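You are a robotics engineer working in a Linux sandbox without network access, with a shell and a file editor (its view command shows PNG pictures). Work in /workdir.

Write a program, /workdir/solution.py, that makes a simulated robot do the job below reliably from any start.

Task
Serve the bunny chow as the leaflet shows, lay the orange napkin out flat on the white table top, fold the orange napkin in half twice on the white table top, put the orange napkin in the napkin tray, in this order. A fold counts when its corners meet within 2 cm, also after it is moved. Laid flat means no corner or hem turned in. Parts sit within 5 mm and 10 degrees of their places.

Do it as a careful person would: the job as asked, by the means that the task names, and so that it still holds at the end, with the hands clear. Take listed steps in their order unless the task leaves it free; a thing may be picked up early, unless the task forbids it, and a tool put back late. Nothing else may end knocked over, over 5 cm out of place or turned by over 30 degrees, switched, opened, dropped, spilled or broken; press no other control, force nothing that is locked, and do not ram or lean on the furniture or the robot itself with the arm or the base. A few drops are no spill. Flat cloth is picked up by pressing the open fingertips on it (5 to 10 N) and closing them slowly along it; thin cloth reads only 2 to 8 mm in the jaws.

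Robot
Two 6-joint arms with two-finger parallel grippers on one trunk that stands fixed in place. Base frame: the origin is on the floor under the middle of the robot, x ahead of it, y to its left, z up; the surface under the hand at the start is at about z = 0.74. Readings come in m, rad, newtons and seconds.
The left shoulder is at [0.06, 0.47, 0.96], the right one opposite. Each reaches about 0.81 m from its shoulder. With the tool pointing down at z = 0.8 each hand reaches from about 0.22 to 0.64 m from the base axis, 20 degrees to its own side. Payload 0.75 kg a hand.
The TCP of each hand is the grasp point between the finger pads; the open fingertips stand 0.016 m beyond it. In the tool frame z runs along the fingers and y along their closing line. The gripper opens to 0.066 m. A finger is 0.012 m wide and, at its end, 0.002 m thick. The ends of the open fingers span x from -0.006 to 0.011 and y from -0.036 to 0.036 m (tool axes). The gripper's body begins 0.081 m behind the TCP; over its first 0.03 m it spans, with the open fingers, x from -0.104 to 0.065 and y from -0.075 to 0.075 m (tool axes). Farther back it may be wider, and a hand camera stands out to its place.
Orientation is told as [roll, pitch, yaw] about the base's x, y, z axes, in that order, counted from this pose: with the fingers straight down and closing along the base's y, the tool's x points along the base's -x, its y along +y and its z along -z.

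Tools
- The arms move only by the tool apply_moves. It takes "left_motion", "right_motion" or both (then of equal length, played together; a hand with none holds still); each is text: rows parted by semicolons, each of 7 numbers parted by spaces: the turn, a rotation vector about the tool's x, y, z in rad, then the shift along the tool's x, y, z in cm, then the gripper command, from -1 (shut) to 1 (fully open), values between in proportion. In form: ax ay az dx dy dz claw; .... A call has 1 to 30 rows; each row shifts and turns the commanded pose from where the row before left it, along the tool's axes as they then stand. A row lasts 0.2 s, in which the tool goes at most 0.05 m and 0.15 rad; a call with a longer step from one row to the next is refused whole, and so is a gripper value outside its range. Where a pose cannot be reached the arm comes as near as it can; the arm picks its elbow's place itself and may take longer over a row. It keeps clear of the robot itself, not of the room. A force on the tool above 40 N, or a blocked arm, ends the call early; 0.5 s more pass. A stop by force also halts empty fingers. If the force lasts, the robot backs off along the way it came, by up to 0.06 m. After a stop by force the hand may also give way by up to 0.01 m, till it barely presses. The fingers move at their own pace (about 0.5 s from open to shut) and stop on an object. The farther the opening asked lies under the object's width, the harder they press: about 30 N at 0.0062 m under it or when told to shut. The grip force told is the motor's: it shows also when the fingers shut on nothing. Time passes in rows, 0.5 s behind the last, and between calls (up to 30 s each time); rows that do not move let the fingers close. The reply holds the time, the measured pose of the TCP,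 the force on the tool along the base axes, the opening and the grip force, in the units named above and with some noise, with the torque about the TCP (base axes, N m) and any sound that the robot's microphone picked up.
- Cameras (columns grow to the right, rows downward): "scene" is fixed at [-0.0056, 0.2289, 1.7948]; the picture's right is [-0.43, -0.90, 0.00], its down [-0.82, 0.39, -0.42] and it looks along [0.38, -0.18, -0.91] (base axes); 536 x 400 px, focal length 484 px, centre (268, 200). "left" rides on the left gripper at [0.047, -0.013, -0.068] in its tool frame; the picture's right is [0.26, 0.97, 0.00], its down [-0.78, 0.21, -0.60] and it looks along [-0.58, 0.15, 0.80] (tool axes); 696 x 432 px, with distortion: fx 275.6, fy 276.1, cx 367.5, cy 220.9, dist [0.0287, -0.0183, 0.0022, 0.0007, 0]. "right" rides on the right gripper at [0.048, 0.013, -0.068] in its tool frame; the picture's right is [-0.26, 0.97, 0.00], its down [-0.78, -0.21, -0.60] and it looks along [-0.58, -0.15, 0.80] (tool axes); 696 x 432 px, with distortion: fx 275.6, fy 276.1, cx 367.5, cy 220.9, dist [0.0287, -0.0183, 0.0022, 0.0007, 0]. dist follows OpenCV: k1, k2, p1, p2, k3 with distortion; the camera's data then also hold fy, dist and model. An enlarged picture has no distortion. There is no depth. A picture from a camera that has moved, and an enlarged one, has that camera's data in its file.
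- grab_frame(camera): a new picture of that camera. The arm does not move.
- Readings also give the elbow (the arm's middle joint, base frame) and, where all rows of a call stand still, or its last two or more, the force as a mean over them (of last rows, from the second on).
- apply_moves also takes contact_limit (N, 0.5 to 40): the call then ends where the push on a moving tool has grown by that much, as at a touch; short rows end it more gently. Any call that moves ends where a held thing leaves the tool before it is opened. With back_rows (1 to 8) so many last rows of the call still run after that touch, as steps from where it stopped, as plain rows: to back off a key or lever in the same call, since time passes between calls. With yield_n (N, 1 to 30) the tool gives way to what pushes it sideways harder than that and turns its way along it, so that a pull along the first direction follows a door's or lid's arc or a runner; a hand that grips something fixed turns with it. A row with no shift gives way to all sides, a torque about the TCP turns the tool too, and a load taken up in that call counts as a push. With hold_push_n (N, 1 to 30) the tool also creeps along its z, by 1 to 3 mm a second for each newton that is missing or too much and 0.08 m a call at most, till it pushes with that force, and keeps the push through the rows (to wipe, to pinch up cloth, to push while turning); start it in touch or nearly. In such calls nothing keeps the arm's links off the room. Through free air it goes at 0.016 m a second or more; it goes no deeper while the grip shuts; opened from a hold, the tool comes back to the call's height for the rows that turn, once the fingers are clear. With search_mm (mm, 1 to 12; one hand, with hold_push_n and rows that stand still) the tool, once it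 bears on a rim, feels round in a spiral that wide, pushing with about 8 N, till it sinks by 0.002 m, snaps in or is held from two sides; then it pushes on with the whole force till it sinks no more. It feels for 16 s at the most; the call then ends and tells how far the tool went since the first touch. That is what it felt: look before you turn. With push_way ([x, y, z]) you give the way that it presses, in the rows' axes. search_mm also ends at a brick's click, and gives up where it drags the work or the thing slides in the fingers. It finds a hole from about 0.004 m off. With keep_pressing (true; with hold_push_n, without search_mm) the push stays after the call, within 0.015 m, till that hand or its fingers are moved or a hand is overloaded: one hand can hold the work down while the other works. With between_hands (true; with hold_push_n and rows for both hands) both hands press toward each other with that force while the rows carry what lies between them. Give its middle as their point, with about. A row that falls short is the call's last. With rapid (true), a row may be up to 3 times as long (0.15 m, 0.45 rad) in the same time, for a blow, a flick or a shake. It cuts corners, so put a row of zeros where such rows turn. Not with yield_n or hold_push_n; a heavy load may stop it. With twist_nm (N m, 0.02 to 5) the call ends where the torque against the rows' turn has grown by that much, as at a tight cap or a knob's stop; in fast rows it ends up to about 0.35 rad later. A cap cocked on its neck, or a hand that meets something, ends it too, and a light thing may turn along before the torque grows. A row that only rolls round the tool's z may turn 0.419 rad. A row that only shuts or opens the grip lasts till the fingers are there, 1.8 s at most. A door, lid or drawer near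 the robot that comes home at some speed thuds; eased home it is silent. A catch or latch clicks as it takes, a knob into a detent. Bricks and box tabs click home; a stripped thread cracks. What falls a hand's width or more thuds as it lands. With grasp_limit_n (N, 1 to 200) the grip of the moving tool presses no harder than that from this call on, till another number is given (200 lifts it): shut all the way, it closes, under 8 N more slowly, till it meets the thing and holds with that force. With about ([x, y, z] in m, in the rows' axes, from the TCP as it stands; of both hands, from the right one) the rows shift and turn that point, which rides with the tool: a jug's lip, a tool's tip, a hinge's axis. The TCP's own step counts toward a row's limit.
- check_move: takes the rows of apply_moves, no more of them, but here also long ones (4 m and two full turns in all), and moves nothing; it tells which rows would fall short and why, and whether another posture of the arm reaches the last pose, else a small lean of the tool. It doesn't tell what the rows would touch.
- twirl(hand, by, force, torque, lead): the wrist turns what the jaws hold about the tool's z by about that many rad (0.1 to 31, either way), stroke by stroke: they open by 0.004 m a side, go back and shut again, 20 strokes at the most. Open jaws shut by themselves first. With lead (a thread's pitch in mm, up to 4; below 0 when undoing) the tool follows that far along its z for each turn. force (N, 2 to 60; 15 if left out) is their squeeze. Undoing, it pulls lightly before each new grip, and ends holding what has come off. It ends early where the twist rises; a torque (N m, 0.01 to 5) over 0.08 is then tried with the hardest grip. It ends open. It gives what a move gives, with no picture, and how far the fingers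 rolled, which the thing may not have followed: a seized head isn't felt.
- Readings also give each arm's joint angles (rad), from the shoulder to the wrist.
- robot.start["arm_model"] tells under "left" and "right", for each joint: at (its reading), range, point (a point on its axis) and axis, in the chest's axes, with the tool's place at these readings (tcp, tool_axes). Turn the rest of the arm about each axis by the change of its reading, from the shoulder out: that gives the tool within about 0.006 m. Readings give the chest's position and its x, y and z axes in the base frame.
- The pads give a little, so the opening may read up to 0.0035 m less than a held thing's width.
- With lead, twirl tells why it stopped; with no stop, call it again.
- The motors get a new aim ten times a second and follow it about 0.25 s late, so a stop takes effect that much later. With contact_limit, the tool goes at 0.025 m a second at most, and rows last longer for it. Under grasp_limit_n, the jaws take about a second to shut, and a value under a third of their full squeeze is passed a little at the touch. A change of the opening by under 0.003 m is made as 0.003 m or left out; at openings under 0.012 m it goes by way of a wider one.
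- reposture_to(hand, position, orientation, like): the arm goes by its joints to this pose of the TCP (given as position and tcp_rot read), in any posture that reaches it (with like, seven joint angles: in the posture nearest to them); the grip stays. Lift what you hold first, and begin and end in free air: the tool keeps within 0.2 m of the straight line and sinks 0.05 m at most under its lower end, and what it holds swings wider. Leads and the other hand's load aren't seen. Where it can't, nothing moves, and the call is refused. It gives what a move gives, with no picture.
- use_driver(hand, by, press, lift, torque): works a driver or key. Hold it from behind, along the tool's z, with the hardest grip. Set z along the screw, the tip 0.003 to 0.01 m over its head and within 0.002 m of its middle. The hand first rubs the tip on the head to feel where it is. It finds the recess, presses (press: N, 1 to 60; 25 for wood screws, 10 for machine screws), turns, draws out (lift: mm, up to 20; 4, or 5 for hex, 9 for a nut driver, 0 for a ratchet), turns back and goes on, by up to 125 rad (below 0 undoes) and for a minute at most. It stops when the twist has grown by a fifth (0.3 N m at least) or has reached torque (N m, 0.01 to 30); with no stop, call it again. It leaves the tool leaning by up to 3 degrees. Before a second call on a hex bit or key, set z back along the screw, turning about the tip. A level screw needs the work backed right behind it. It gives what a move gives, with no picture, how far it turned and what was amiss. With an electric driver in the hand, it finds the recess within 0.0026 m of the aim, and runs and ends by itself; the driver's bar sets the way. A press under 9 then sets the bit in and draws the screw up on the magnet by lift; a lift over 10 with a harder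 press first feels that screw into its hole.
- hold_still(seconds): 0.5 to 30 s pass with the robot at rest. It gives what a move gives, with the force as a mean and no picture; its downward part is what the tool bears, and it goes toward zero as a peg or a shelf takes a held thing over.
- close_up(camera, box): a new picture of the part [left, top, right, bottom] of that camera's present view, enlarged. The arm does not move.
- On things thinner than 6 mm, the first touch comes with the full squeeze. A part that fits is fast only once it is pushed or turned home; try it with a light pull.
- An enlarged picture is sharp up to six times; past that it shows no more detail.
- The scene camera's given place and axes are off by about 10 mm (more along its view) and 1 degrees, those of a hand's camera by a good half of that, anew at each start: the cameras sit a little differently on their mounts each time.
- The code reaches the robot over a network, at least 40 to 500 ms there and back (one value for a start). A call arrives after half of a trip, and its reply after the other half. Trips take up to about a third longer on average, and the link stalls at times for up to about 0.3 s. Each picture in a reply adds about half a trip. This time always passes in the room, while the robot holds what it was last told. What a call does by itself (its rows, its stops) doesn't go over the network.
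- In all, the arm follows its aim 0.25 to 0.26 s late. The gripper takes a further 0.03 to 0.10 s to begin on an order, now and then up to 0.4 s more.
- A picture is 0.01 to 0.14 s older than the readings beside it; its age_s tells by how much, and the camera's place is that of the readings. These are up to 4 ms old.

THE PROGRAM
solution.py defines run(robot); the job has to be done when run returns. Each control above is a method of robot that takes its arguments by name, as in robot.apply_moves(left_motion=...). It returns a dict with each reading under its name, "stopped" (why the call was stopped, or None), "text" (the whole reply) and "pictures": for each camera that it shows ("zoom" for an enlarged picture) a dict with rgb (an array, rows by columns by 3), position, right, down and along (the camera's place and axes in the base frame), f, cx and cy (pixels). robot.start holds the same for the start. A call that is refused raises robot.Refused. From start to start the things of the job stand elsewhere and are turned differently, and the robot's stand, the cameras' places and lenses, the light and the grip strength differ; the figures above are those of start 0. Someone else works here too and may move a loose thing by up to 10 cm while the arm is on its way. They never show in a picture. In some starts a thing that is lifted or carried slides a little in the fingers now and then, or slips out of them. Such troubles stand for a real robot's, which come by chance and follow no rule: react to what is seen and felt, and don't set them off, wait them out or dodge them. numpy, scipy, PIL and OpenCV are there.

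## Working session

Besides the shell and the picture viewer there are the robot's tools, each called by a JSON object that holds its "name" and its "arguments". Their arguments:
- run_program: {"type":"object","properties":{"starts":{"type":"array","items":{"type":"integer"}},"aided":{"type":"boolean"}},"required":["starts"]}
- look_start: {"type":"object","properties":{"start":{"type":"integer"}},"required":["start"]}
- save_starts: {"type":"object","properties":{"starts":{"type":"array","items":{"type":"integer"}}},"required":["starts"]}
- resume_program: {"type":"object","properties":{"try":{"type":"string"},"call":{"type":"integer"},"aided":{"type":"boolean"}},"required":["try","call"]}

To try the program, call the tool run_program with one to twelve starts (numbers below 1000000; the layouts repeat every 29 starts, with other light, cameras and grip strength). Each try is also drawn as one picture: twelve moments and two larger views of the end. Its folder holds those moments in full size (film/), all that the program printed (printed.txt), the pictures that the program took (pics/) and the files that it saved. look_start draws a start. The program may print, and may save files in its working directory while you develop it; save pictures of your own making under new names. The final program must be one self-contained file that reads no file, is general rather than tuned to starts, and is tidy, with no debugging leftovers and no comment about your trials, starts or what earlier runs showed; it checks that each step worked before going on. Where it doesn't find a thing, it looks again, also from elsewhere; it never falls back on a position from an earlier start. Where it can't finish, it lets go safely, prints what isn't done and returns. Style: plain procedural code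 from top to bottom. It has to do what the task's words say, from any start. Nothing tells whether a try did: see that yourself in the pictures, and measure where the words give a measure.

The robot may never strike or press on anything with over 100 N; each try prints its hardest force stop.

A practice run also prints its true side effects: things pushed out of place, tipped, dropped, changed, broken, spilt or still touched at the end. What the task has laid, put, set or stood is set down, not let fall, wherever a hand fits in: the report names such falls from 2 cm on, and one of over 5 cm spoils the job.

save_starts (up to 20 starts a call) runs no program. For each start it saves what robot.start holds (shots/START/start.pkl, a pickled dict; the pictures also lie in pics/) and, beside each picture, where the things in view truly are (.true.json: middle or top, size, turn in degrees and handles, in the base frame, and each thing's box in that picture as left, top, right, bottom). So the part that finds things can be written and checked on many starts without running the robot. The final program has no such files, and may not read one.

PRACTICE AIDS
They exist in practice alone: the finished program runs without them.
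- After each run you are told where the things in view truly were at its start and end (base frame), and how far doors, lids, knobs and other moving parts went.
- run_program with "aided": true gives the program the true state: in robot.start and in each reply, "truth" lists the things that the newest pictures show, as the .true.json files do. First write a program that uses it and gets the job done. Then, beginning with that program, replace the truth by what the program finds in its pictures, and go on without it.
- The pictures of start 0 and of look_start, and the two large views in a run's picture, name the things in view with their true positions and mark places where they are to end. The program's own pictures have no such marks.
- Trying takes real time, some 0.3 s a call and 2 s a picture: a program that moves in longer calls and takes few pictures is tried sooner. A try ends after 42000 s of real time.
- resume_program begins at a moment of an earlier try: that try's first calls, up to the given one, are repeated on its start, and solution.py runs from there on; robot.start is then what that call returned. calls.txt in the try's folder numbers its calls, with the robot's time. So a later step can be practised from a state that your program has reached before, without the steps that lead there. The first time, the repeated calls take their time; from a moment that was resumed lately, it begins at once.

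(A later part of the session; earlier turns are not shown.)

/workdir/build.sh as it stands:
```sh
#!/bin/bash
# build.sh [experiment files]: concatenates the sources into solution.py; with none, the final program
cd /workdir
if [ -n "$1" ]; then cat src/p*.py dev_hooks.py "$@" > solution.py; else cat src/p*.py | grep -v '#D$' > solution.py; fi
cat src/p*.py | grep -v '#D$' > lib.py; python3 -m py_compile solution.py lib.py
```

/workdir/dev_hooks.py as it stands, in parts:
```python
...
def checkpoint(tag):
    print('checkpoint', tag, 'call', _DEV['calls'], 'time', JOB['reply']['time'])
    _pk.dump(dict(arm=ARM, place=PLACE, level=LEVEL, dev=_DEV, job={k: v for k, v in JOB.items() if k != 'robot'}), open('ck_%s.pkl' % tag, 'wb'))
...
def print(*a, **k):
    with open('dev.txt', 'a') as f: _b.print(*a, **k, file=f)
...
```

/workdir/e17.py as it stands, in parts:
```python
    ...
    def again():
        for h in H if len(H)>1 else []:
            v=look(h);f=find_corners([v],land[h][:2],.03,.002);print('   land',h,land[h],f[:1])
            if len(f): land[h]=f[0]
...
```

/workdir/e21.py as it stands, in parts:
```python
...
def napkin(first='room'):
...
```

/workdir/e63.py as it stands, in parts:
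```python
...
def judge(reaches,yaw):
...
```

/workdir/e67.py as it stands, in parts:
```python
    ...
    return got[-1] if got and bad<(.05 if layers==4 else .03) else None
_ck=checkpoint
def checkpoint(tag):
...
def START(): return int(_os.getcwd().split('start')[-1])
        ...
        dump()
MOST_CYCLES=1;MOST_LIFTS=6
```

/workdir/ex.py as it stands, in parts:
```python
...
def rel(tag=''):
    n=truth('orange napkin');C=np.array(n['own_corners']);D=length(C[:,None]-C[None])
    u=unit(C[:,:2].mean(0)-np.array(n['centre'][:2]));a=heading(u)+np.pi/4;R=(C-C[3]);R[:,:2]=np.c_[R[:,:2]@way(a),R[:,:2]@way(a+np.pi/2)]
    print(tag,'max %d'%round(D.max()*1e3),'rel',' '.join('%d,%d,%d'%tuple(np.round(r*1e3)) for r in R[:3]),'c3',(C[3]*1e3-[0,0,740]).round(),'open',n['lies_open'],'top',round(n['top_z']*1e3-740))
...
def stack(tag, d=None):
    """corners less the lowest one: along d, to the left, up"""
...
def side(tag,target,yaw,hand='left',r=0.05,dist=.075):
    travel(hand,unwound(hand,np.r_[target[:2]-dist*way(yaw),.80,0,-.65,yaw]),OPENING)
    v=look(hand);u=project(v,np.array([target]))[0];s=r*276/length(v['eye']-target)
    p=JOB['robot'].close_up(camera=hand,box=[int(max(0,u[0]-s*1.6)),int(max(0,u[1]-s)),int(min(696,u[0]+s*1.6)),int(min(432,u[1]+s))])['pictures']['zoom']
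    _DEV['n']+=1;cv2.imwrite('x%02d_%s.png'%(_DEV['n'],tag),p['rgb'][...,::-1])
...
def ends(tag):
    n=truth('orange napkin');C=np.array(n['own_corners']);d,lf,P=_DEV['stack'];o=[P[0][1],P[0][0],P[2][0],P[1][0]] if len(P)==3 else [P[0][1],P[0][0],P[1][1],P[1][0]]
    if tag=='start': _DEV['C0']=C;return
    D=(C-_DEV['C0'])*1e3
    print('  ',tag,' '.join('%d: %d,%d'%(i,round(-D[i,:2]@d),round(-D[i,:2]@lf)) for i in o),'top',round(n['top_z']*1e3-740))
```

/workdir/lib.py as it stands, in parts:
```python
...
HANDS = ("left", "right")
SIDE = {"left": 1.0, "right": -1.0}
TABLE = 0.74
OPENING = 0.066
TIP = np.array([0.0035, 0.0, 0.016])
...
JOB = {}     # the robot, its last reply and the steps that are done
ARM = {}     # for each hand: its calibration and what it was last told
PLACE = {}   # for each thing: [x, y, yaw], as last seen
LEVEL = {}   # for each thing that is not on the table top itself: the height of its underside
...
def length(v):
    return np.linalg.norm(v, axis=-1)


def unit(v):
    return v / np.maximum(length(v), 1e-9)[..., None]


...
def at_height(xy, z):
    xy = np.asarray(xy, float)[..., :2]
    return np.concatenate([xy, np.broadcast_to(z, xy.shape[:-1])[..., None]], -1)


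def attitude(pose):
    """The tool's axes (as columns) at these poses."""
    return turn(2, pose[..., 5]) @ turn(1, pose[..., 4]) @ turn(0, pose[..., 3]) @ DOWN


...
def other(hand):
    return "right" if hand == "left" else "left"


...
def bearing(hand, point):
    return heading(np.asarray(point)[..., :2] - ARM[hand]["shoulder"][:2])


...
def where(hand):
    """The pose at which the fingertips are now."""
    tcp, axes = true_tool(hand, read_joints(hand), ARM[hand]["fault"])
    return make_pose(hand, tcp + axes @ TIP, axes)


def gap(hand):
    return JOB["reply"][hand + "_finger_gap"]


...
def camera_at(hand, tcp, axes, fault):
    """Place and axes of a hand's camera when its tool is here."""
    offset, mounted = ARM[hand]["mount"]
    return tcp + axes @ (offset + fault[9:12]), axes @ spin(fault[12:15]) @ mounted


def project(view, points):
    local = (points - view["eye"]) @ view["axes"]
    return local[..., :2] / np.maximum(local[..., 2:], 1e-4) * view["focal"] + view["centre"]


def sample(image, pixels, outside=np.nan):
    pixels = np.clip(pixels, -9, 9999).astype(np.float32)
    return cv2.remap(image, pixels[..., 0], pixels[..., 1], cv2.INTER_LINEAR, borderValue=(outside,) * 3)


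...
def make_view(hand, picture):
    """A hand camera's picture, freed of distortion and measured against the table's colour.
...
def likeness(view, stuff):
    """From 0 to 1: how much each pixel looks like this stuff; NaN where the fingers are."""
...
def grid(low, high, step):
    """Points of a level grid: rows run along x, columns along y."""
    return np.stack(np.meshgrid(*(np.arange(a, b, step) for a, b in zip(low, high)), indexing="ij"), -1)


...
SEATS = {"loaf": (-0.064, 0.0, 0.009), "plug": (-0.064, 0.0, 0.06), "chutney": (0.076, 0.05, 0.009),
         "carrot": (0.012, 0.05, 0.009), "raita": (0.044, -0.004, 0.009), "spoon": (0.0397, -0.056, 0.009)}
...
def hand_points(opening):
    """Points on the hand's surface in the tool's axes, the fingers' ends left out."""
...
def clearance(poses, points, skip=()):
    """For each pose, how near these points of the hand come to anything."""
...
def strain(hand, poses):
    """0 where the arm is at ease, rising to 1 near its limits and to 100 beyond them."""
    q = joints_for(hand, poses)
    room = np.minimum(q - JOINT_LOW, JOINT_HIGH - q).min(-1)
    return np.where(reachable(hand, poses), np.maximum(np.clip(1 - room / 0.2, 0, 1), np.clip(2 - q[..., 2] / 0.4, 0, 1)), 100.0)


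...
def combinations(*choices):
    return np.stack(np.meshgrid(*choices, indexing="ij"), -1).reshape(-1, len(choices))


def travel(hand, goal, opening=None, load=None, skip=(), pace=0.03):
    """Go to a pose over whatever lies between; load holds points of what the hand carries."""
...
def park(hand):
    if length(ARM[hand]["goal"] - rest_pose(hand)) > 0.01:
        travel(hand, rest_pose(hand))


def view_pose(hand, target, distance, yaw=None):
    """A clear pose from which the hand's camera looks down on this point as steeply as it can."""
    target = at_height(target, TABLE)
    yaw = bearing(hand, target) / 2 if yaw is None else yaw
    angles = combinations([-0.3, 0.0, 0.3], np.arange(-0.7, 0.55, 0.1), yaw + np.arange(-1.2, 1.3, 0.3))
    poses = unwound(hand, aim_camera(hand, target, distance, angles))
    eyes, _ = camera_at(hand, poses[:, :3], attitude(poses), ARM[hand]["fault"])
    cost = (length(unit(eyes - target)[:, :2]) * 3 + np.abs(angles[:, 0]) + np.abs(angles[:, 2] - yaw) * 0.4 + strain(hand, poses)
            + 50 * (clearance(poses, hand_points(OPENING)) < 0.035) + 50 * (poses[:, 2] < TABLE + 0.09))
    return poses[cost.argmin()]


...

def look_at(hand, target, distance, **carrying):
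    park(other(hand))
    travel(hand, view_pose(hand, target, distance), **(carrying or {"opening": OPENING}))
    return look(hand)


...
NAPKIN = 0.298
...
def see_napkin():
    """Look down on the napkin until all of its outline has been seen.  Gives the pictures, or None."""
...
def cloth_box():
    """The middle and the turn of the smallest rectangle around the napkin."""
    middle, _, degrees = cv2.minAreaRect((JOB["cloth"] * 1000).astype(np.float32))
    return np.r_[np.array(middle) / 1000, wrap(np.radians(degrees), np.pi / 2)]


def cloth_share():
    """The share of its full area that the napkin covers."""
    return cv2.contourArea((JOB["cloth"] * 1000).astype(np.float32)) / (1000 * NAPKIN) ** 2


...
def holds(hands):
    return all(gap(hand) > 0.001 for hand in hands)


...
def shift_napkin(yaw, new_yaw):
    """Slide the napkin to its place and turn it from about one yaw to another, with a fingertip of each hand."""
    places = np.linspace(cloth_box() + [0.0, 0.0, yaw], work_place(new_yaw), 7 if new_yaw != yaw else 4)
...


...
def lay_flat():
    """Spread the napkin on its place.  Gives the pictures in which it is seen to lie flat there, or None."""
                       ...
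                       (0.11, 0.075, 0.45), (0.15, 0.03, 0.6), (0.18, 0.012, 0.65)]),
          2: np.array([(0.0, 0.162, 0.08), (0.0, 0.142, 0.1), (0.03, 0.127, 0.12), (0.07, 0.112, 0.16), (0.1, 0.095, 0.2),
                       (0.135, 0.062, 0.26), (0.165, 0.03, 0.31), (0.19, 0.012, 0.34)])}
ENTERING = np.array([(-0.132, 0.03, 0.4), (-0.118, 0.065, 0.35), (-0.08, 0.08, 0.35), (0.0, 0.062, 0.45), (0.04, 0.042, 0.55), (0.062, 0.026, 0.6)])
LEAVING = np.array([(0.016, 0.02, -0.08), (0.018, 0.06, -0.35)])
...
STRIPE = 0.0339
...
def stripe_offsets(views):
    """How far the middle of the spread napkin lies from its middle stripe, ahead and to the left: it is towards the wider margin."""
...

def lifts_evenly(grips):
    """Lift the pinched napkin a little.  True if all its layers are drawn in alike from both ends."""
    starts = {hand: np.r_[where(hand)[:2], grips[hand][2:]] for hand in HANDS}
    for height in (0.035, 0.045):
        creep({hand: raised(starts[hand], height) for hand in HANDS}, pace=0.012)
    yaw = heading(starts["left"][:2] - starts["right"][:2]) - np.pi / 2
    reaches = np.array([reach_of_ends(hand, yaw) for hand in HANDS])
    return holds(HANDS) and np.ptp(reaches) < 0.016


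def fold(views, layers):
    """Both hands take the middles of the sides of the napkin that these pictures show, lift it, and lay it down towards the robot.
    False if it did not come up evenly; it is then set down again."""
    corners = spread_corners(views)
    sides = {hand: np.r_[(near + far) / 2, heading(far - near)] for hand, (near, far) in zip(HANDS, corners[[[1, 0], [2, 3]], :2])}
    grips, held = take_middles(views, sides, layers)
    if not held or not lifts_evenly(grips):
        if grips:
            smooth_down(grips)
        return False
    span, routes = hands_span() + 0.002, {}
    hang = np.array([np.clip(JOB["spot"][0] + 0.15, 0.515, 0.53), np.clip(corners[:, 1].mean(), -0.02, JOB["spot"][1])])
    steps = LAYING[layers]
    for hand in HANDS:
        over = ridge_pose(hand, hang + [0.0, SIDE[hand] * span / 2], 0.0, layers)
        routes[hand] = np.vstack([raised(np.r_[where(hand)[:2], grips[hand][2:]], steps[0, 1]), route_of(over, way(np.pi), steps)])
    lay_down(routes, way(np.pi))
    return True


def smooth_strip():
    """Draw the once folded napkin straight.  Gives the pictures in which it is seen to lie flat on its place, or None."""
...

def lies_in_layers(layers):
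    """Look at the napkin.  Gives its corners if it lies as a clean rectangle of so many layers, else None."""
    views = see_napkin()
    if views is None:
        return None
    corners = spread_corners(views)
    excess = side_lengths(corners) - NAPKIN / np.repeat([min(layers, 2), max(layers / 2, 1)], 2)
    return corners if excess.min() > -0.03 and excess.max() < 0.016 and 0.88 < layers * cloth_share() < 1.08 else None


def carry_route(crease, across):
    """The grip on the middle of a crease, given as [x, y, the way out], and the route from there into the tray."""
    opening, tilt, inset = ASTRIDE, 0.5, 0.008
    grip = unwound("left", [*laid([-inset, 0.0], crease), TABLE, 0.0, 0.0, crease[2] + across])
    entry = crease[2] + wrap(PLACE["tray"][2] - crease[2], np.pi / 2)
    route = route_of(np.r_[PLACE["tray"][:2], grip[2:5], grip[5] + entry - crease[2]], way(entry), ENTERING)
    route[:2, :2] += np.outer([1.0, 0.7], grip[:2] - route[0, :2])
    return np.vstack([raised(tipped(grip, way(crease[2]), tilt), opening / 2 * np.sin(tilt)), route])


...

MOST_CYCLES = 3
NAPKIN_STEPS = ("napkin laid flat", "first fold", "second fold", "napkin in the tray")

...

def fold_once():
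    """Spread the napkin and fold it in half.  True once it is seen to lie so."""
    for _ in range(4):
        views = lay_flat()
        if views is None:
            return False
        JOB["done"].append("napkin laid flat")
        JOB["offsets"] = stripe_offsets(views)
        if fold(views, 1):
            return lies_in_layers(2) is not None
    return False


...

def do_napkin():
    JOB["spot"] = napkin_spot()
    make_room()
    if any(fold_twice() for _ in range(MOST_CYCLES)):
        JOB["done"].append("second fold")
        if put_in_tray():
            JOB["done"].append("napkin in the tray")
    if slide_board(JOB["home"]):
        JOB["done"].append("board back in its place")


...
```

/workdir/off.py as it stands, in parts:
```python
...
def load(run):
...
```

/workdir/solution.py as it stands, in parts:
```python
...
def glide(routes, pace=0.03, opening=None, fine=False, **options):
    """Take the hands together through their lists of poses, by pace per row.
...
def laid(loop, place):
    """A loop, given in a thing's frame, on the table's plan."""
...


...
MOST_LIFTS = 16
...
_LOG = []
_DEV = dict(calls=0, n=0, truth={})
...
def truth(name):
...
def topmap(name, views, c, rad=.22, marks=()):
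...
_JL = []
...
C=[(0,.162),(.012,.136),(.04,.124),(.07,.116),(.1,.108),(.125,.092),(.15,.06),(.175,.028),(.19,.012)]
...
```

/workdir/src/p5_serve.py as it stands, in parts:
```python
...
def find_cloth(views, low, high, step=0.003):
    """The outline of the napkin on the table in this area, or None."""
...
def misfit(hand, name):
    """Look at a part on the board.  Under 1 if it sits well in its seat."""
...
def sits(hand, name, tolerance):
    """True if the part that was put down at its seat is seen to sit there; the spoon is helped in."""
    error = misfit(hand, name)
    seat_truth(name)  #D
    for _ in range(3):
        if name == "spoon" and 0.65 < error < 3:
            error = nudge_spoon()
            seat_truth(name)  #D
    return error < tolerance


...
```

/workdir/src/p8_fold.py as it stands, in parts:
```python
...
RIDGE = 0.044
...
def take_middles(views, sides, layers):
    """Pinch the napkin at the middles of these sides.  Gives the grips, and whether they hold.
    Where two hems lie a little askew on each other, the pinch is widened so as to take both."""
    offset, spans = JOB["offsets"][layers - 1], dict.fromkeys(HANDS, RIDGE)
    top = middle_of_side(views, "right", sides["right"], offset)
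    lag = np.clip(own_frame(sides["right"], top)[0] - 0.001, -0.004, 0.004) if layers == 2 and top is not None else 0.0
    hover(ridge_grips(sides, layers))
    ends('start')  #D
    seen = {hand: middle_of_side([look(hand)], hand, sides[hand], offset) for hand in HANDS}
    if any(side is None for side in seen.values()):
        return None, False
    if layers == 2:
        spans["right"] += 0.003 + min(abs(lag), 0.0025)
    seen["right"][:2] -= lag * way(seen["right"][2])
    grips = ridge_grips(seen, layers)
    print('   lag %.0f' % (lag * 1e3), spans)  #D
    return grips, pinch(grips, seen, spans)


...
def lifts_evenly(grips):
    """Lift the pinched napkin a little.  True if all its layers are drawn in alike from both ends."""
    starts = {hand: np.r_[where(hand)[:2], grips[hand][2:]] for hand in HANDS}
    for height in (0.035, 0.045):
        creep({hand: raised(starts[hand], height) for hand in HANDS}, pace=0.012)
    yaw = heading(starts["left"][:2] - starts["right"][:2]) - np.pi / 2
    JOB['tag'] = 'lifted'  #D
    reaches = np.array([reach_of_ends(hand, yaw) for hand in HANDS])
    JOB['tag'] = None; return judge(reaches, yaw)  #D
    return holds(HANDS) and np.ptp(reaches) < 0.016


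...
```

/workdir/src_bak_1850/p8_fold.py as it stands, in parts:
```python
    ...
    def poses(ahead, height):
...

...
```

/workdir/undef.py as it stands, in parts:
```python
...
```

```bash
cd /workdir && python3 - <<'E'
p='src/p5_serve.py';s=open(p).read()
s=s.replace('''the spoon is helped in."""
    error = misfit(hand, name)
''','''the spoon is helped in."""
    LEVEL[name] = SEATS[name][2]
    error = misfit(hand, name)
''');open(p,'w').write(s)
p='src/p8_fold.py';s=open(p).read()
old=s[s.index('def lies_in_layers'):s.index('def carry_route')]
new='''def relief(views):
    """A map of the napkin's heights above its flat parts, from the way its stripes shift between two pictures; NaN beside it."""
    step, heights = 0.001, np.arange(-0.005, 0.028, 0.001)
    points = grid(JOB["cloth"].min(0) - 0.01, JOB["cloth"].max(0) + 0.01, step)
    images = [np.where(cv2.erode(np.nan_to_num(likeness(view, "cloth")), np.ones((3, 3))) > 0.5, view["hue"][..., 1], np.nan) for view in views]
    matches = []
    for height in heights:
        first, second = (np.nan_to_num(ndimage.gaussian_filter1d(sample(image, project(view, at_height(points, TABLE + height))), 1.5, order=1, truncate=2))
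                         for view, image in zip(views, images))
        product, energy = (cv2.blur(image, (round(STRIPE / step), 7)) for image in (2 * first * second, first ** 2 + second ** 2))
        matches.append(product / (energy + 2e-4))
    found = np.where(np.max(matches, 0) > 0.6, heights[np.argmax(matches, 0)], np.nan)
    return found - np.nanpercentile(found, 30)


def untidiness(layers):
    """Look at the napkin.  Under 1 if it lies as a clean, flat rectangle of so many layers.
    A corner that falls short under the others sticks out at the side, or its slack shows as a hump."""
    if see_napkin() is None:
        return 9.0
    sizes = np.sort(cv2.minAreaRect((JOB["cloth"] * 1000).astype(np.float32))[1]) / 1000
    excess = sizes - NAPKIN / np.array([2, layers / 2])
    unfilled = 1 - cloth_share() * NAPKIN ** 2 / sizes.prod()
    views = [look_at("left", cloth_box()[:2] + [0.0, aside], 0.27) for aside in (-0.09, 0.09)]
    hump = np.nanpercentile(relief(views), 99.5)
    report(layers, views, excess, unfilled, hump)  #D
    return max(np.abs(excess).max() / 0.009, unfilled / 0.065, hump / 0.011)


'''
s=s.replace(old,new);open(p,'w').write(s)
E
./build.sh && cat > t67.py <<'E'
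import pickle,sys
from lib import *
import lib
d=pickle.load(open(sys.argv[1],'rb'))
def mk(e):
    ARM.clear();ARM.update(e['arm']);PLACE.clear();PLACE.update(e['place']);JOB['reply']=e['reply'];return make_view(e['hand'],e['picture'])
print([(e['tag'],e['hand']) for e in d['log']])
L=[mk(e) for e in d['log'] if e['tag']=='L4'];X=[mk(e) for e in d['log'] if e['tag']=='extra4']
JOB['cloth']=find_cloth(L,(.15,-.3),(.65,.3),.002)
print([v['eye'] for v in L+X])
R=relief(X);print(np.nanpercentile(R,[1,50,90,99,99.5,100]))
im=cv2.applyColorMap(np.clip(np.nan_to_num(R+.005)/.03*255,0,255).astype(np.uint8),cv2.COLORMAP_JET)[::-1,::-1]
cv2.imwrite('v/a.png',np.hstack([cv2.resize(im,(432,432))]+[v['rgb'][...,::-1] for v in X]))
E
python3 t67.py runs/180_start76/log.pkl
```

```text
[(None, 'left'), (None, 'left'), (None, 'left'), (None, 'left'), (None, 'right'), ('lifted', 'left'), ('lifted', 'right'), ('L4', 'left'), ('L4', 'left'), ('extra4', 'left'), ('extra4', 'right')]
[array([0.30569098, 0.06161927, 1.06260562]), array([0.35694511, 0.05276626, 1.05095509]), array([ 0.42536371, -0.00093611,  0.92879491]), array([ 0.40399519, -0.07864197,  0.92779903])]
[-0.001  0.002  0.005  0.008  0.009  0.009]
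```

View /workdir/v/a.png

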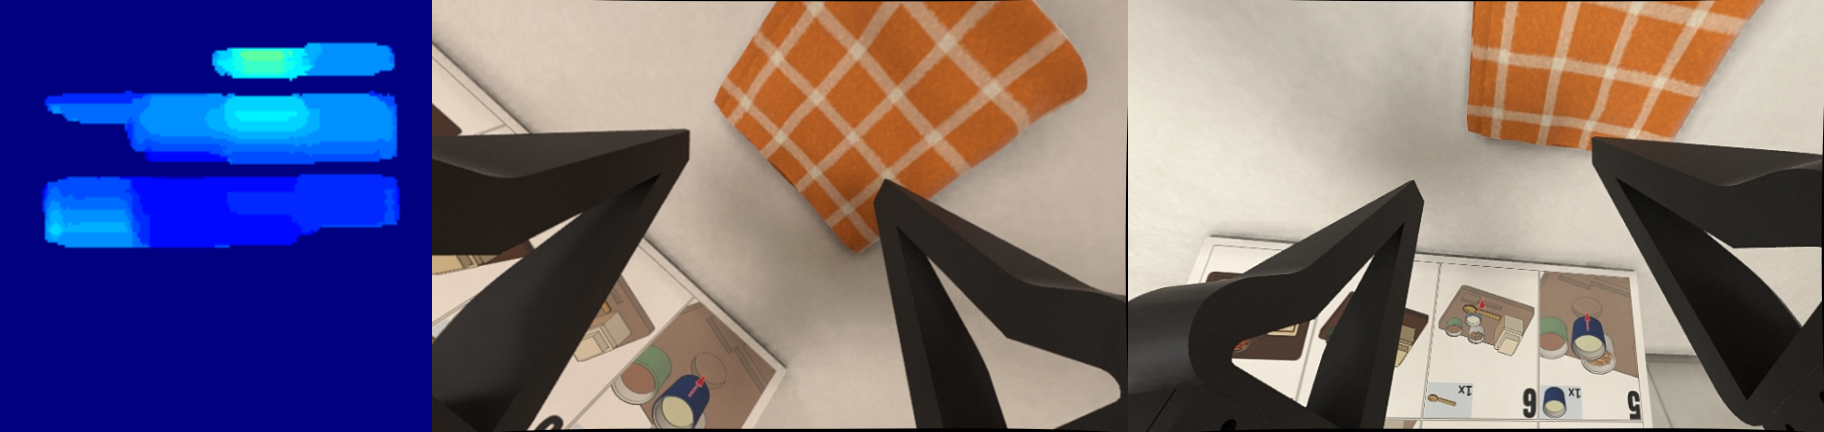

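```bash
cd /workdir && grep -n "view_pose\|look_at(.*\*\*" src/*.py | cut -c1-140; python3 - <<'E'
p='src/p4_room.py';s=open(p).read()
s=s.replace('''def view_pose(hand, target, distance, yaw=None):
    """A clear pose from which the hand's camera looks down on this point as steeply as it can."""
    target = at_height(target, TABLE)
    yaw = bearing(hand, target) / 2 if yaw is None else yaw
''','''def view_pose(hand, target, distance, slant=0.0):
    """A clear pose from which the hand's camera looks down on this point: as steeply as it can, or with this slant from its own side."""
    target = at_height(target, TABLE)
    yaw = 0.0 if slant else bearing(hand, target) / 2
''').replace('''    angles = combinations([-0.3, 0.0, 0.3], np.arange(-0.7, 0.55, 0.1), yaw''','''    angles = combinations(np.array([-0.3, 0.0, 0.3]) - SIDE[hand] * slant, np.arange(-0.7, 0.55, 0.1), yaw''').replace('''    cost = (length(unit(eyes - target)[:, :2]) * 3 + np.abs(angles[:, 0]) + np.abs(angles[:, 2] - yaw) * 0.4 + strain(hand, poses)
            + 50 * (clearance(poses, hand_points(OPENING)) < 0.035) + 50 * (poses[:, 2] < TABLE + 0.09))''','''    cost = (length(unit(eyes - target)[:, :2] - [0.0, SIDE[hand] * slant]) * 3 + np.abs(angles[:, 0] + SIDE[hand] * slant)
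            + np.abs(angles[:, 2] - yaw) * 0.4 + strain(hand, poses)
            + 50 * (clearance(poses, hand_points(OPENING)) < 0.035) + 50 * (poses[:, 2] < TABLE + 0.09))''').replace('''def look_at(hand, target, distance, **carrying):
    park(other(hand))
    travel(hand, view_pose(hand, target, distance),''','''def look_at(hand, target, distance, slant=0.0, **carrying):
    park(other(hand))
    travel(hand, view_pose(hand, target, distance, slant),''')
open(p,'w').write(s)
p='src/p8_fold.py';s=open(p).read()
s=s.replace('''    views = [look_at("left", cloth_box()[:2] + [0.0, aside], 0.27) for aside in (-0.09, 0.09)]
''','''    JOB['tag'] = 'relief%d' % layers  #D
    views = [look_at(hand, cloth_box()[:2] - [0.01, 0.0], 0.33, 0.45) for hand in HANDS]
''').replace('''    if see_napkin() is None:
        return 9.0
''','''    JOB['tag'] = 'L%d' % layers  #D
    if see_napkin() is None:
        return 9.0
''')
a=s.index('          2: np.array([(0.0, 0.162, 0.08)');b=s.index('ENTERING')
s=s[:a]+'''          2: np.array([(0.0, 0.165, 0.14), (0.02, 0.158, 0.16), (0.05, 0.144, 0.19), (0.08, 0.131, 0.22), (0.105, 0.116, 0.25),
                       (0.135, 0.082, 0.28), (0.165, 0.044, 0.31), (0.19, 0.012, 0.34)])}
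'''+s[b:]
s=s.replace('''    JOB['tag'] = None; return judge(reaches, yaw)  #D
    return holds(HANDS) and np.ptp(reaches) < 0.016
''','''    JOB['tag'] = None; judge(reaches, yaw)  #D
    return all(layers * 0.001 < gap(hand) < 0.008 for hand in HANDS) and np.abs(reaches - 0.12).max() < 0.02 / layers
''').replace('def lifts_evenly(grips):','def lifts_evenly(grips, layers):').replace('''True if all its layers are drawn in alike from both ends."""''','''True if all its layers are held, and drawn in alike from both ends."""''')
s=s.replace('''def fold(views, layers):''','''def fold(views, layers, choosy):''').replace('''    False if it did not come up evenly; it is then set down again."""''','''    False if they do not hold it or, being choosy, if it does not come up evenly; it is then set down again."""''').replace('''    if not held or not lifts_evenly(grips):''','''    if not held or not (lifts_evenly(grips, layers) or holds(HANDS) and not choosy):''')
open(p,'w').write(s)
p='src/p9_run.py';s=open(p).read()
a=s.index('def fold_once');b=s.index('def do_napkin')
s=s[:a]+'''def fold_once(tolerance):
    """Spread the napkin and fold it in half.  True once it is seen to lie so."""
    for attempt in range(5):
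        views = lay_flat()
        if views is None:
            return False
        JOB["done"].append("napkin laid flat")
        JOB["offsets"] = stripe_offsets(views)
        checkpoint('flat')  #D
        if fold(views, 1, attempt < 2):
            return untidiness(2) < tolerance
    return False


def fold_again(tolerance):
    """Turn the once folded napkin a quarter round, its crease to the left, and fold it in half.  True once it is seen to lie so."""
    shift_napkin(0.0, -np.pi / 2)
    for attempt in range(6):
        views = smooth_strip()
        if views is None:
            return False
        checkpoint('turned')  #D
        if fold(views, 2, attempt < 3):
            return untidiness(4) < tolerance
    return False


def fold_twice(tolerance):
    JOB["done"] = list(SEATS)
    if not fold_once(tolerance):
        return False
    JOB["done"].append("first fold")
    return fold_again(tolerance)


'''+s[b:]
s=s.replace('MOST_CYCLES = 3\n','''# An untidy fold is opened and made anew: how untidy it may be, time after time.
TOLERANCES = (1.0, 1.0, 1.1, 1.2, 1.4, 3.0)
''').replace('any(fold_twice() for _ in range(MOST_CYCLES))','any(map(fold_twice, TOLERANCES))')
open(p,'w').write(s)
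E
grep -h "LIFTED 1" runs/17[489]*/dev.txt | cut -c15-130 | sed -E 's/true.*h //' | tr -d ' ' | tr '\n' ' '
cat > t68.py <<'E'
import pickle
from lib import *
for r in ('179_start59','179_start74','179_start71'):
    d=pickle.load(open('runs/%s/ck_turned.pkl'%r,'rb'));ARM.update(d['arm']);PLACE.update(d['place']);LEVEL.update(d['level'])
    for h in HANDS:
        p=view_pose(h,np.array([.39,0.]),.33,.45);e,a=camera_at(h,p[:3]-attitude(p)@TIP,attitude(p),ARM[h]['fault'])
        v=dict(eye=e,axes=a,focal=276,centre=np.array([367,221]))
        print(h,p.round(2),e.round(2),strain(h,p),project(v,at_height(np.array([[.325,.075],[.325,-.075],[.475,.075],[.475,-.075]]),.745)).round().tolist())
E
./build.sh; python3 t68.py
```

```text
src/p3_survey.py:113:def overview_poses(hand, shift):
src/p3_survey.py:123:        glide({hand: overview_poses(hand, shift * SIDE[hand])[step] for hand in hands}, opening=OPENING)
src/p4_room.py:80:def view_pose(hand, target, distance, yaw=None):
src/p4_room.py:96:def look_at(hand, target, distance, **carrying):
src/p4_room.py:98:    travel(hand, view_pose(hand, target, distance), **(carrying or {"opening": OPENING}))
src/p5_serve.py:62:            travel(hand, overview_poses(hand, shift * SIDE[hand])[0])
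src/p5_serve.py:340:        view = look_at(hand, PLACE["board"][:2] + [0, aside], 0.28, **load_of(name, hold))
src/p7_napkin.py:36:                travel(hand, overview_poses(hand, (shift or 0.0) * SIDE[hand])[0])
[[113,122],[117,111]][43,46][0.0017,0.0017]True [[115,123],[118,115]][46,46][0.0018,0.0018]True [[116,117],[117,119]][45,46][0.0019,0.0019]True [[116,115],[118,116]][45,46][0.002,0.0017]True [[113,115],[118,115]][46,42][0.0018,0.0021]True [[115,122],[117,115]][45,46][0.0017,0.002]True [[115,119],[116,117]][44,44][0.0017,0.0017]True [[115,120],[118,120]][45,41][0.0017,0.0017]True [[111,116],[117,109]][43,45][0.0018,0.0018]False [[115,118],[118,116]][43,43][0.0018,0.0018]True [[115,118],[118,119]][44,45][0.0018,0.0018]True [[116,118],[116,118]][44,43][0.0016,0.0022]False [[115,116],[116,116]][45,44][0.0016,0.002]False [[116,116],[116,116]][45,43][0.0018,0.0016]True [[119,121],[120,112]][43,44][0.0016,0.0018]False [[120,120],[120,112]][44,44][0.0016,0.0018]False [[118,117],[120,113]][46,45][0.0018,0.0018]False [[119,118],[121,112]][45,44][0.0016,0.0016]False [[111,116],[118,115]][45,45][0.0017,0.0017]True [[114,122],[119,119]][45,45][0.0018,0.0017]True [[115,114],[114,117]][46,45][0.0019,0.0015]True [[118,118],[118,120]][42,46][0.0019,0.0019]True [[114,112],[116,121]][45,42][0.0019,0.0024]True [[114,121],[119,122]][44,44][0.0017,0.0019]True [[115,115],[118,112]][44,47][0.0021,0.0021]True [[115,118],[114,114]][43,47][0.0022,0.0017]True [[121,120],[119,122]][45,43][0.0017,0.002]True [[113,113],[114,118]][44,46][0.0016,0.0016]True [[114,121],[116,116]][45,45][0.0017,0.0017]True [[114,114],[117,116]][43,44][0.0017,0.002]True [[115,119],[116,117]][45,44][0.0023,0.002]True [[117,117],[119,119]][44,43][0.0021,0.0018]True [[116,118],[121,117]][45,45][0.0017,0.002]True [[114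,117],[117,114]][46,46][0.0016,0.0016]True [[116,111],[115,117]][44,46][0.0022,0.002]True [[116,115],[118,120]][46,45][0.0019,0.0022]True [[113,115],[116,116]][47,45][0.0018,0.002]True [[115,112],[119,117]][45,43][0.002,0.002]False [[116,113],[117,118]][43,43][0.0023,0.0019]True [[119,128],[120,116]][43,44][0.0018,0.0018]True [[118,120],[118,118]][43,44][0.0019,0.0019]True [[115,120],[114,118]][44,45][0.002,0.002]True left [ 0.42  0.09  0.95 -0.45 -0.   -0.6 ] [0.4  0.14 1.04] 0.0 [[418.0, 4.0], [293.0, 64.0], [448.0, 169.0], [335.0, 188.0]]
right [ 0.42 -0.1   0.96  0.45 -0.    0.6 ] [ 0.4  -0.14  1.04] 0.0 [[441.0, 65.0], [316.0, 3.0], [399.0, 188.0], [285.0, 169.0]]
left [ 0.41  0.1   0.96 -0.45 -0.   -0.6 ] [0.4  0.14 1.04] 0.0 [[418.0, 3.0], [292.0, 65.0], [449.0, 169.0], [335.0, 188.0]]
right [ 0.43 -0.1   0.95  0.45  0.3   0.  ] [ 0.4  -0.12  1.05] 0.0 [[406.0, 18.0], [275.0, 64.0], [446.0, 151.0], [339.0, 204.0]]
left [ 0.42  0.1   0.96 -0.45 -0.   -0.6 ] [0.4  0.14 1.04] 0.0 [[418.0, 4.0], [293.0, 64.0], [448.0, 170.0], [334.0, 187.0]]
right [ 0.42 -0.09  0.96  0.45 -0.    0.6 ] [ 0.4  -0.14  1.04] 0.0 [[442.0, 65.0], [316.0, 4.0], [399.0, 188.0], [286.0, 169.0]]
```

```bash
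cd /workdir && python3 - <<'E'
p='src/p8_fold.py';s=open(p).read()
s=s.replace('cloth_box()[:2] - [0.01, 0.0], 0.33, 0.45)','cloth_box()[:2] - [0.025, 0.0], 0.33, 0.45)')
s=s.replace('''        spans["right"] += 0.003 + min(abs(lag), 0.0025)
''','''        spans = {"left": RIDGE + 0.002, "right": RIDGE + 0.003 + min(abs(lag), 0.0025)}
''').replace('np.abs(reaches - 0.12).max() < 0.02 / layers','np.abs(reaches - 0.119).max() < 0.0105')
open(p,'w').write(s)
s=open('e67.py').read()
s=s[s.index('_ck=checkpoint'):]
s=s.replace('MOST_CYCLES=1;MOST_LIFTS=6','''def report(layers,views,excess,unfilled,hump):
    JOB['tag']=None;n=truth('orange napkin');C=np.array(n['own_corners']);D=length(C[:,None]-C[None])
    bad=D.max() if layers==4 else np.sort(D,1)[:,1].max()
    print('CHECK',layers,'true %d top %d'%(round(bad*1e3),round(n['top_z']*1e3-740)),'excess',(excess*1e3).round(),'unfilled %.3f hump %.0f'%(unfilled,hump*1e3))
    if layers==4: rel('F2')
    topmap('L%d'%layers,views[1:],cloth_box()[:2])
_dump=dump
def dump():
    _LOG[:]=[e for e in _LOG if e['tag'] in ('L2','L4','relief2','relief4','lifted')][-30:];_JL.clear();JOB['robot'].start=None;_dump()
''')
open('e70.py','w').write(s)
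E
cat > e71.py <<'E'
TOLERANCES=(5,);MOST_LIFTS=6
_ld=lay_down
def lay_down(routes,forward):
    if len(routes)==1 or len(_DEV['stack'][2])<3: return _ld(routes,forward)
    first={h:r[0] for h,r in routes.items()}
    order=['LRB','RBL','BLR'][START()%3]
    for k,name in enumerate(order):
        R={h:np.vstack([first[h],r[1:]]) for h,r in routes.items()}
        for h in HANDS: R[h][1:,2]+=SIDE[h]*dict(L=-1,R=1,B=0)[name]*np.array([.008,.008,.008,.008,.007,.004,.001,0])
        print('PATH',name)
        if k==2: return _ld(R,forward)
        glide({h:r[:2] for h,r in R.items()},pace=.015);stack('   hang')
        glide({h:r[2:-3] for h,r in R.items()},pace=.015)
        glide({h:r[-3:] for h,r in R.items()},pace=.012)
        stack('   low %s %s'%([round((where(h)[2]-TABLE)*1e3) for h in R],[gap(h) for h in R]))
        glide({h:r[[-3,-5]] for h,r in R.items()},pace=.015)
        first={h:r[1] for h,r in R.items()}
_aas=aim_at_seat;_wig=wiggle
def aim_at_seat(name,*a):
    r=_aas(name,*a);_DEV['off']=False
    if r and name=='spoon' and not _DEV.get('spoiled'):
        _DEV['spoiled']=_DEV['off']=True;r[0][:2]+=laid([(-.008,0),(.008,0),(0,.006),(0,-.006)][START()%4],np.r_[0,0,PLACE['board'][2]])
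    return r
def wiggle(h):
    if not _DEV['off']: _wig(h)
E
./build.sh ex.py e70.py e71.py && python3 undef.py solution.py
```

```text
undefined []
```

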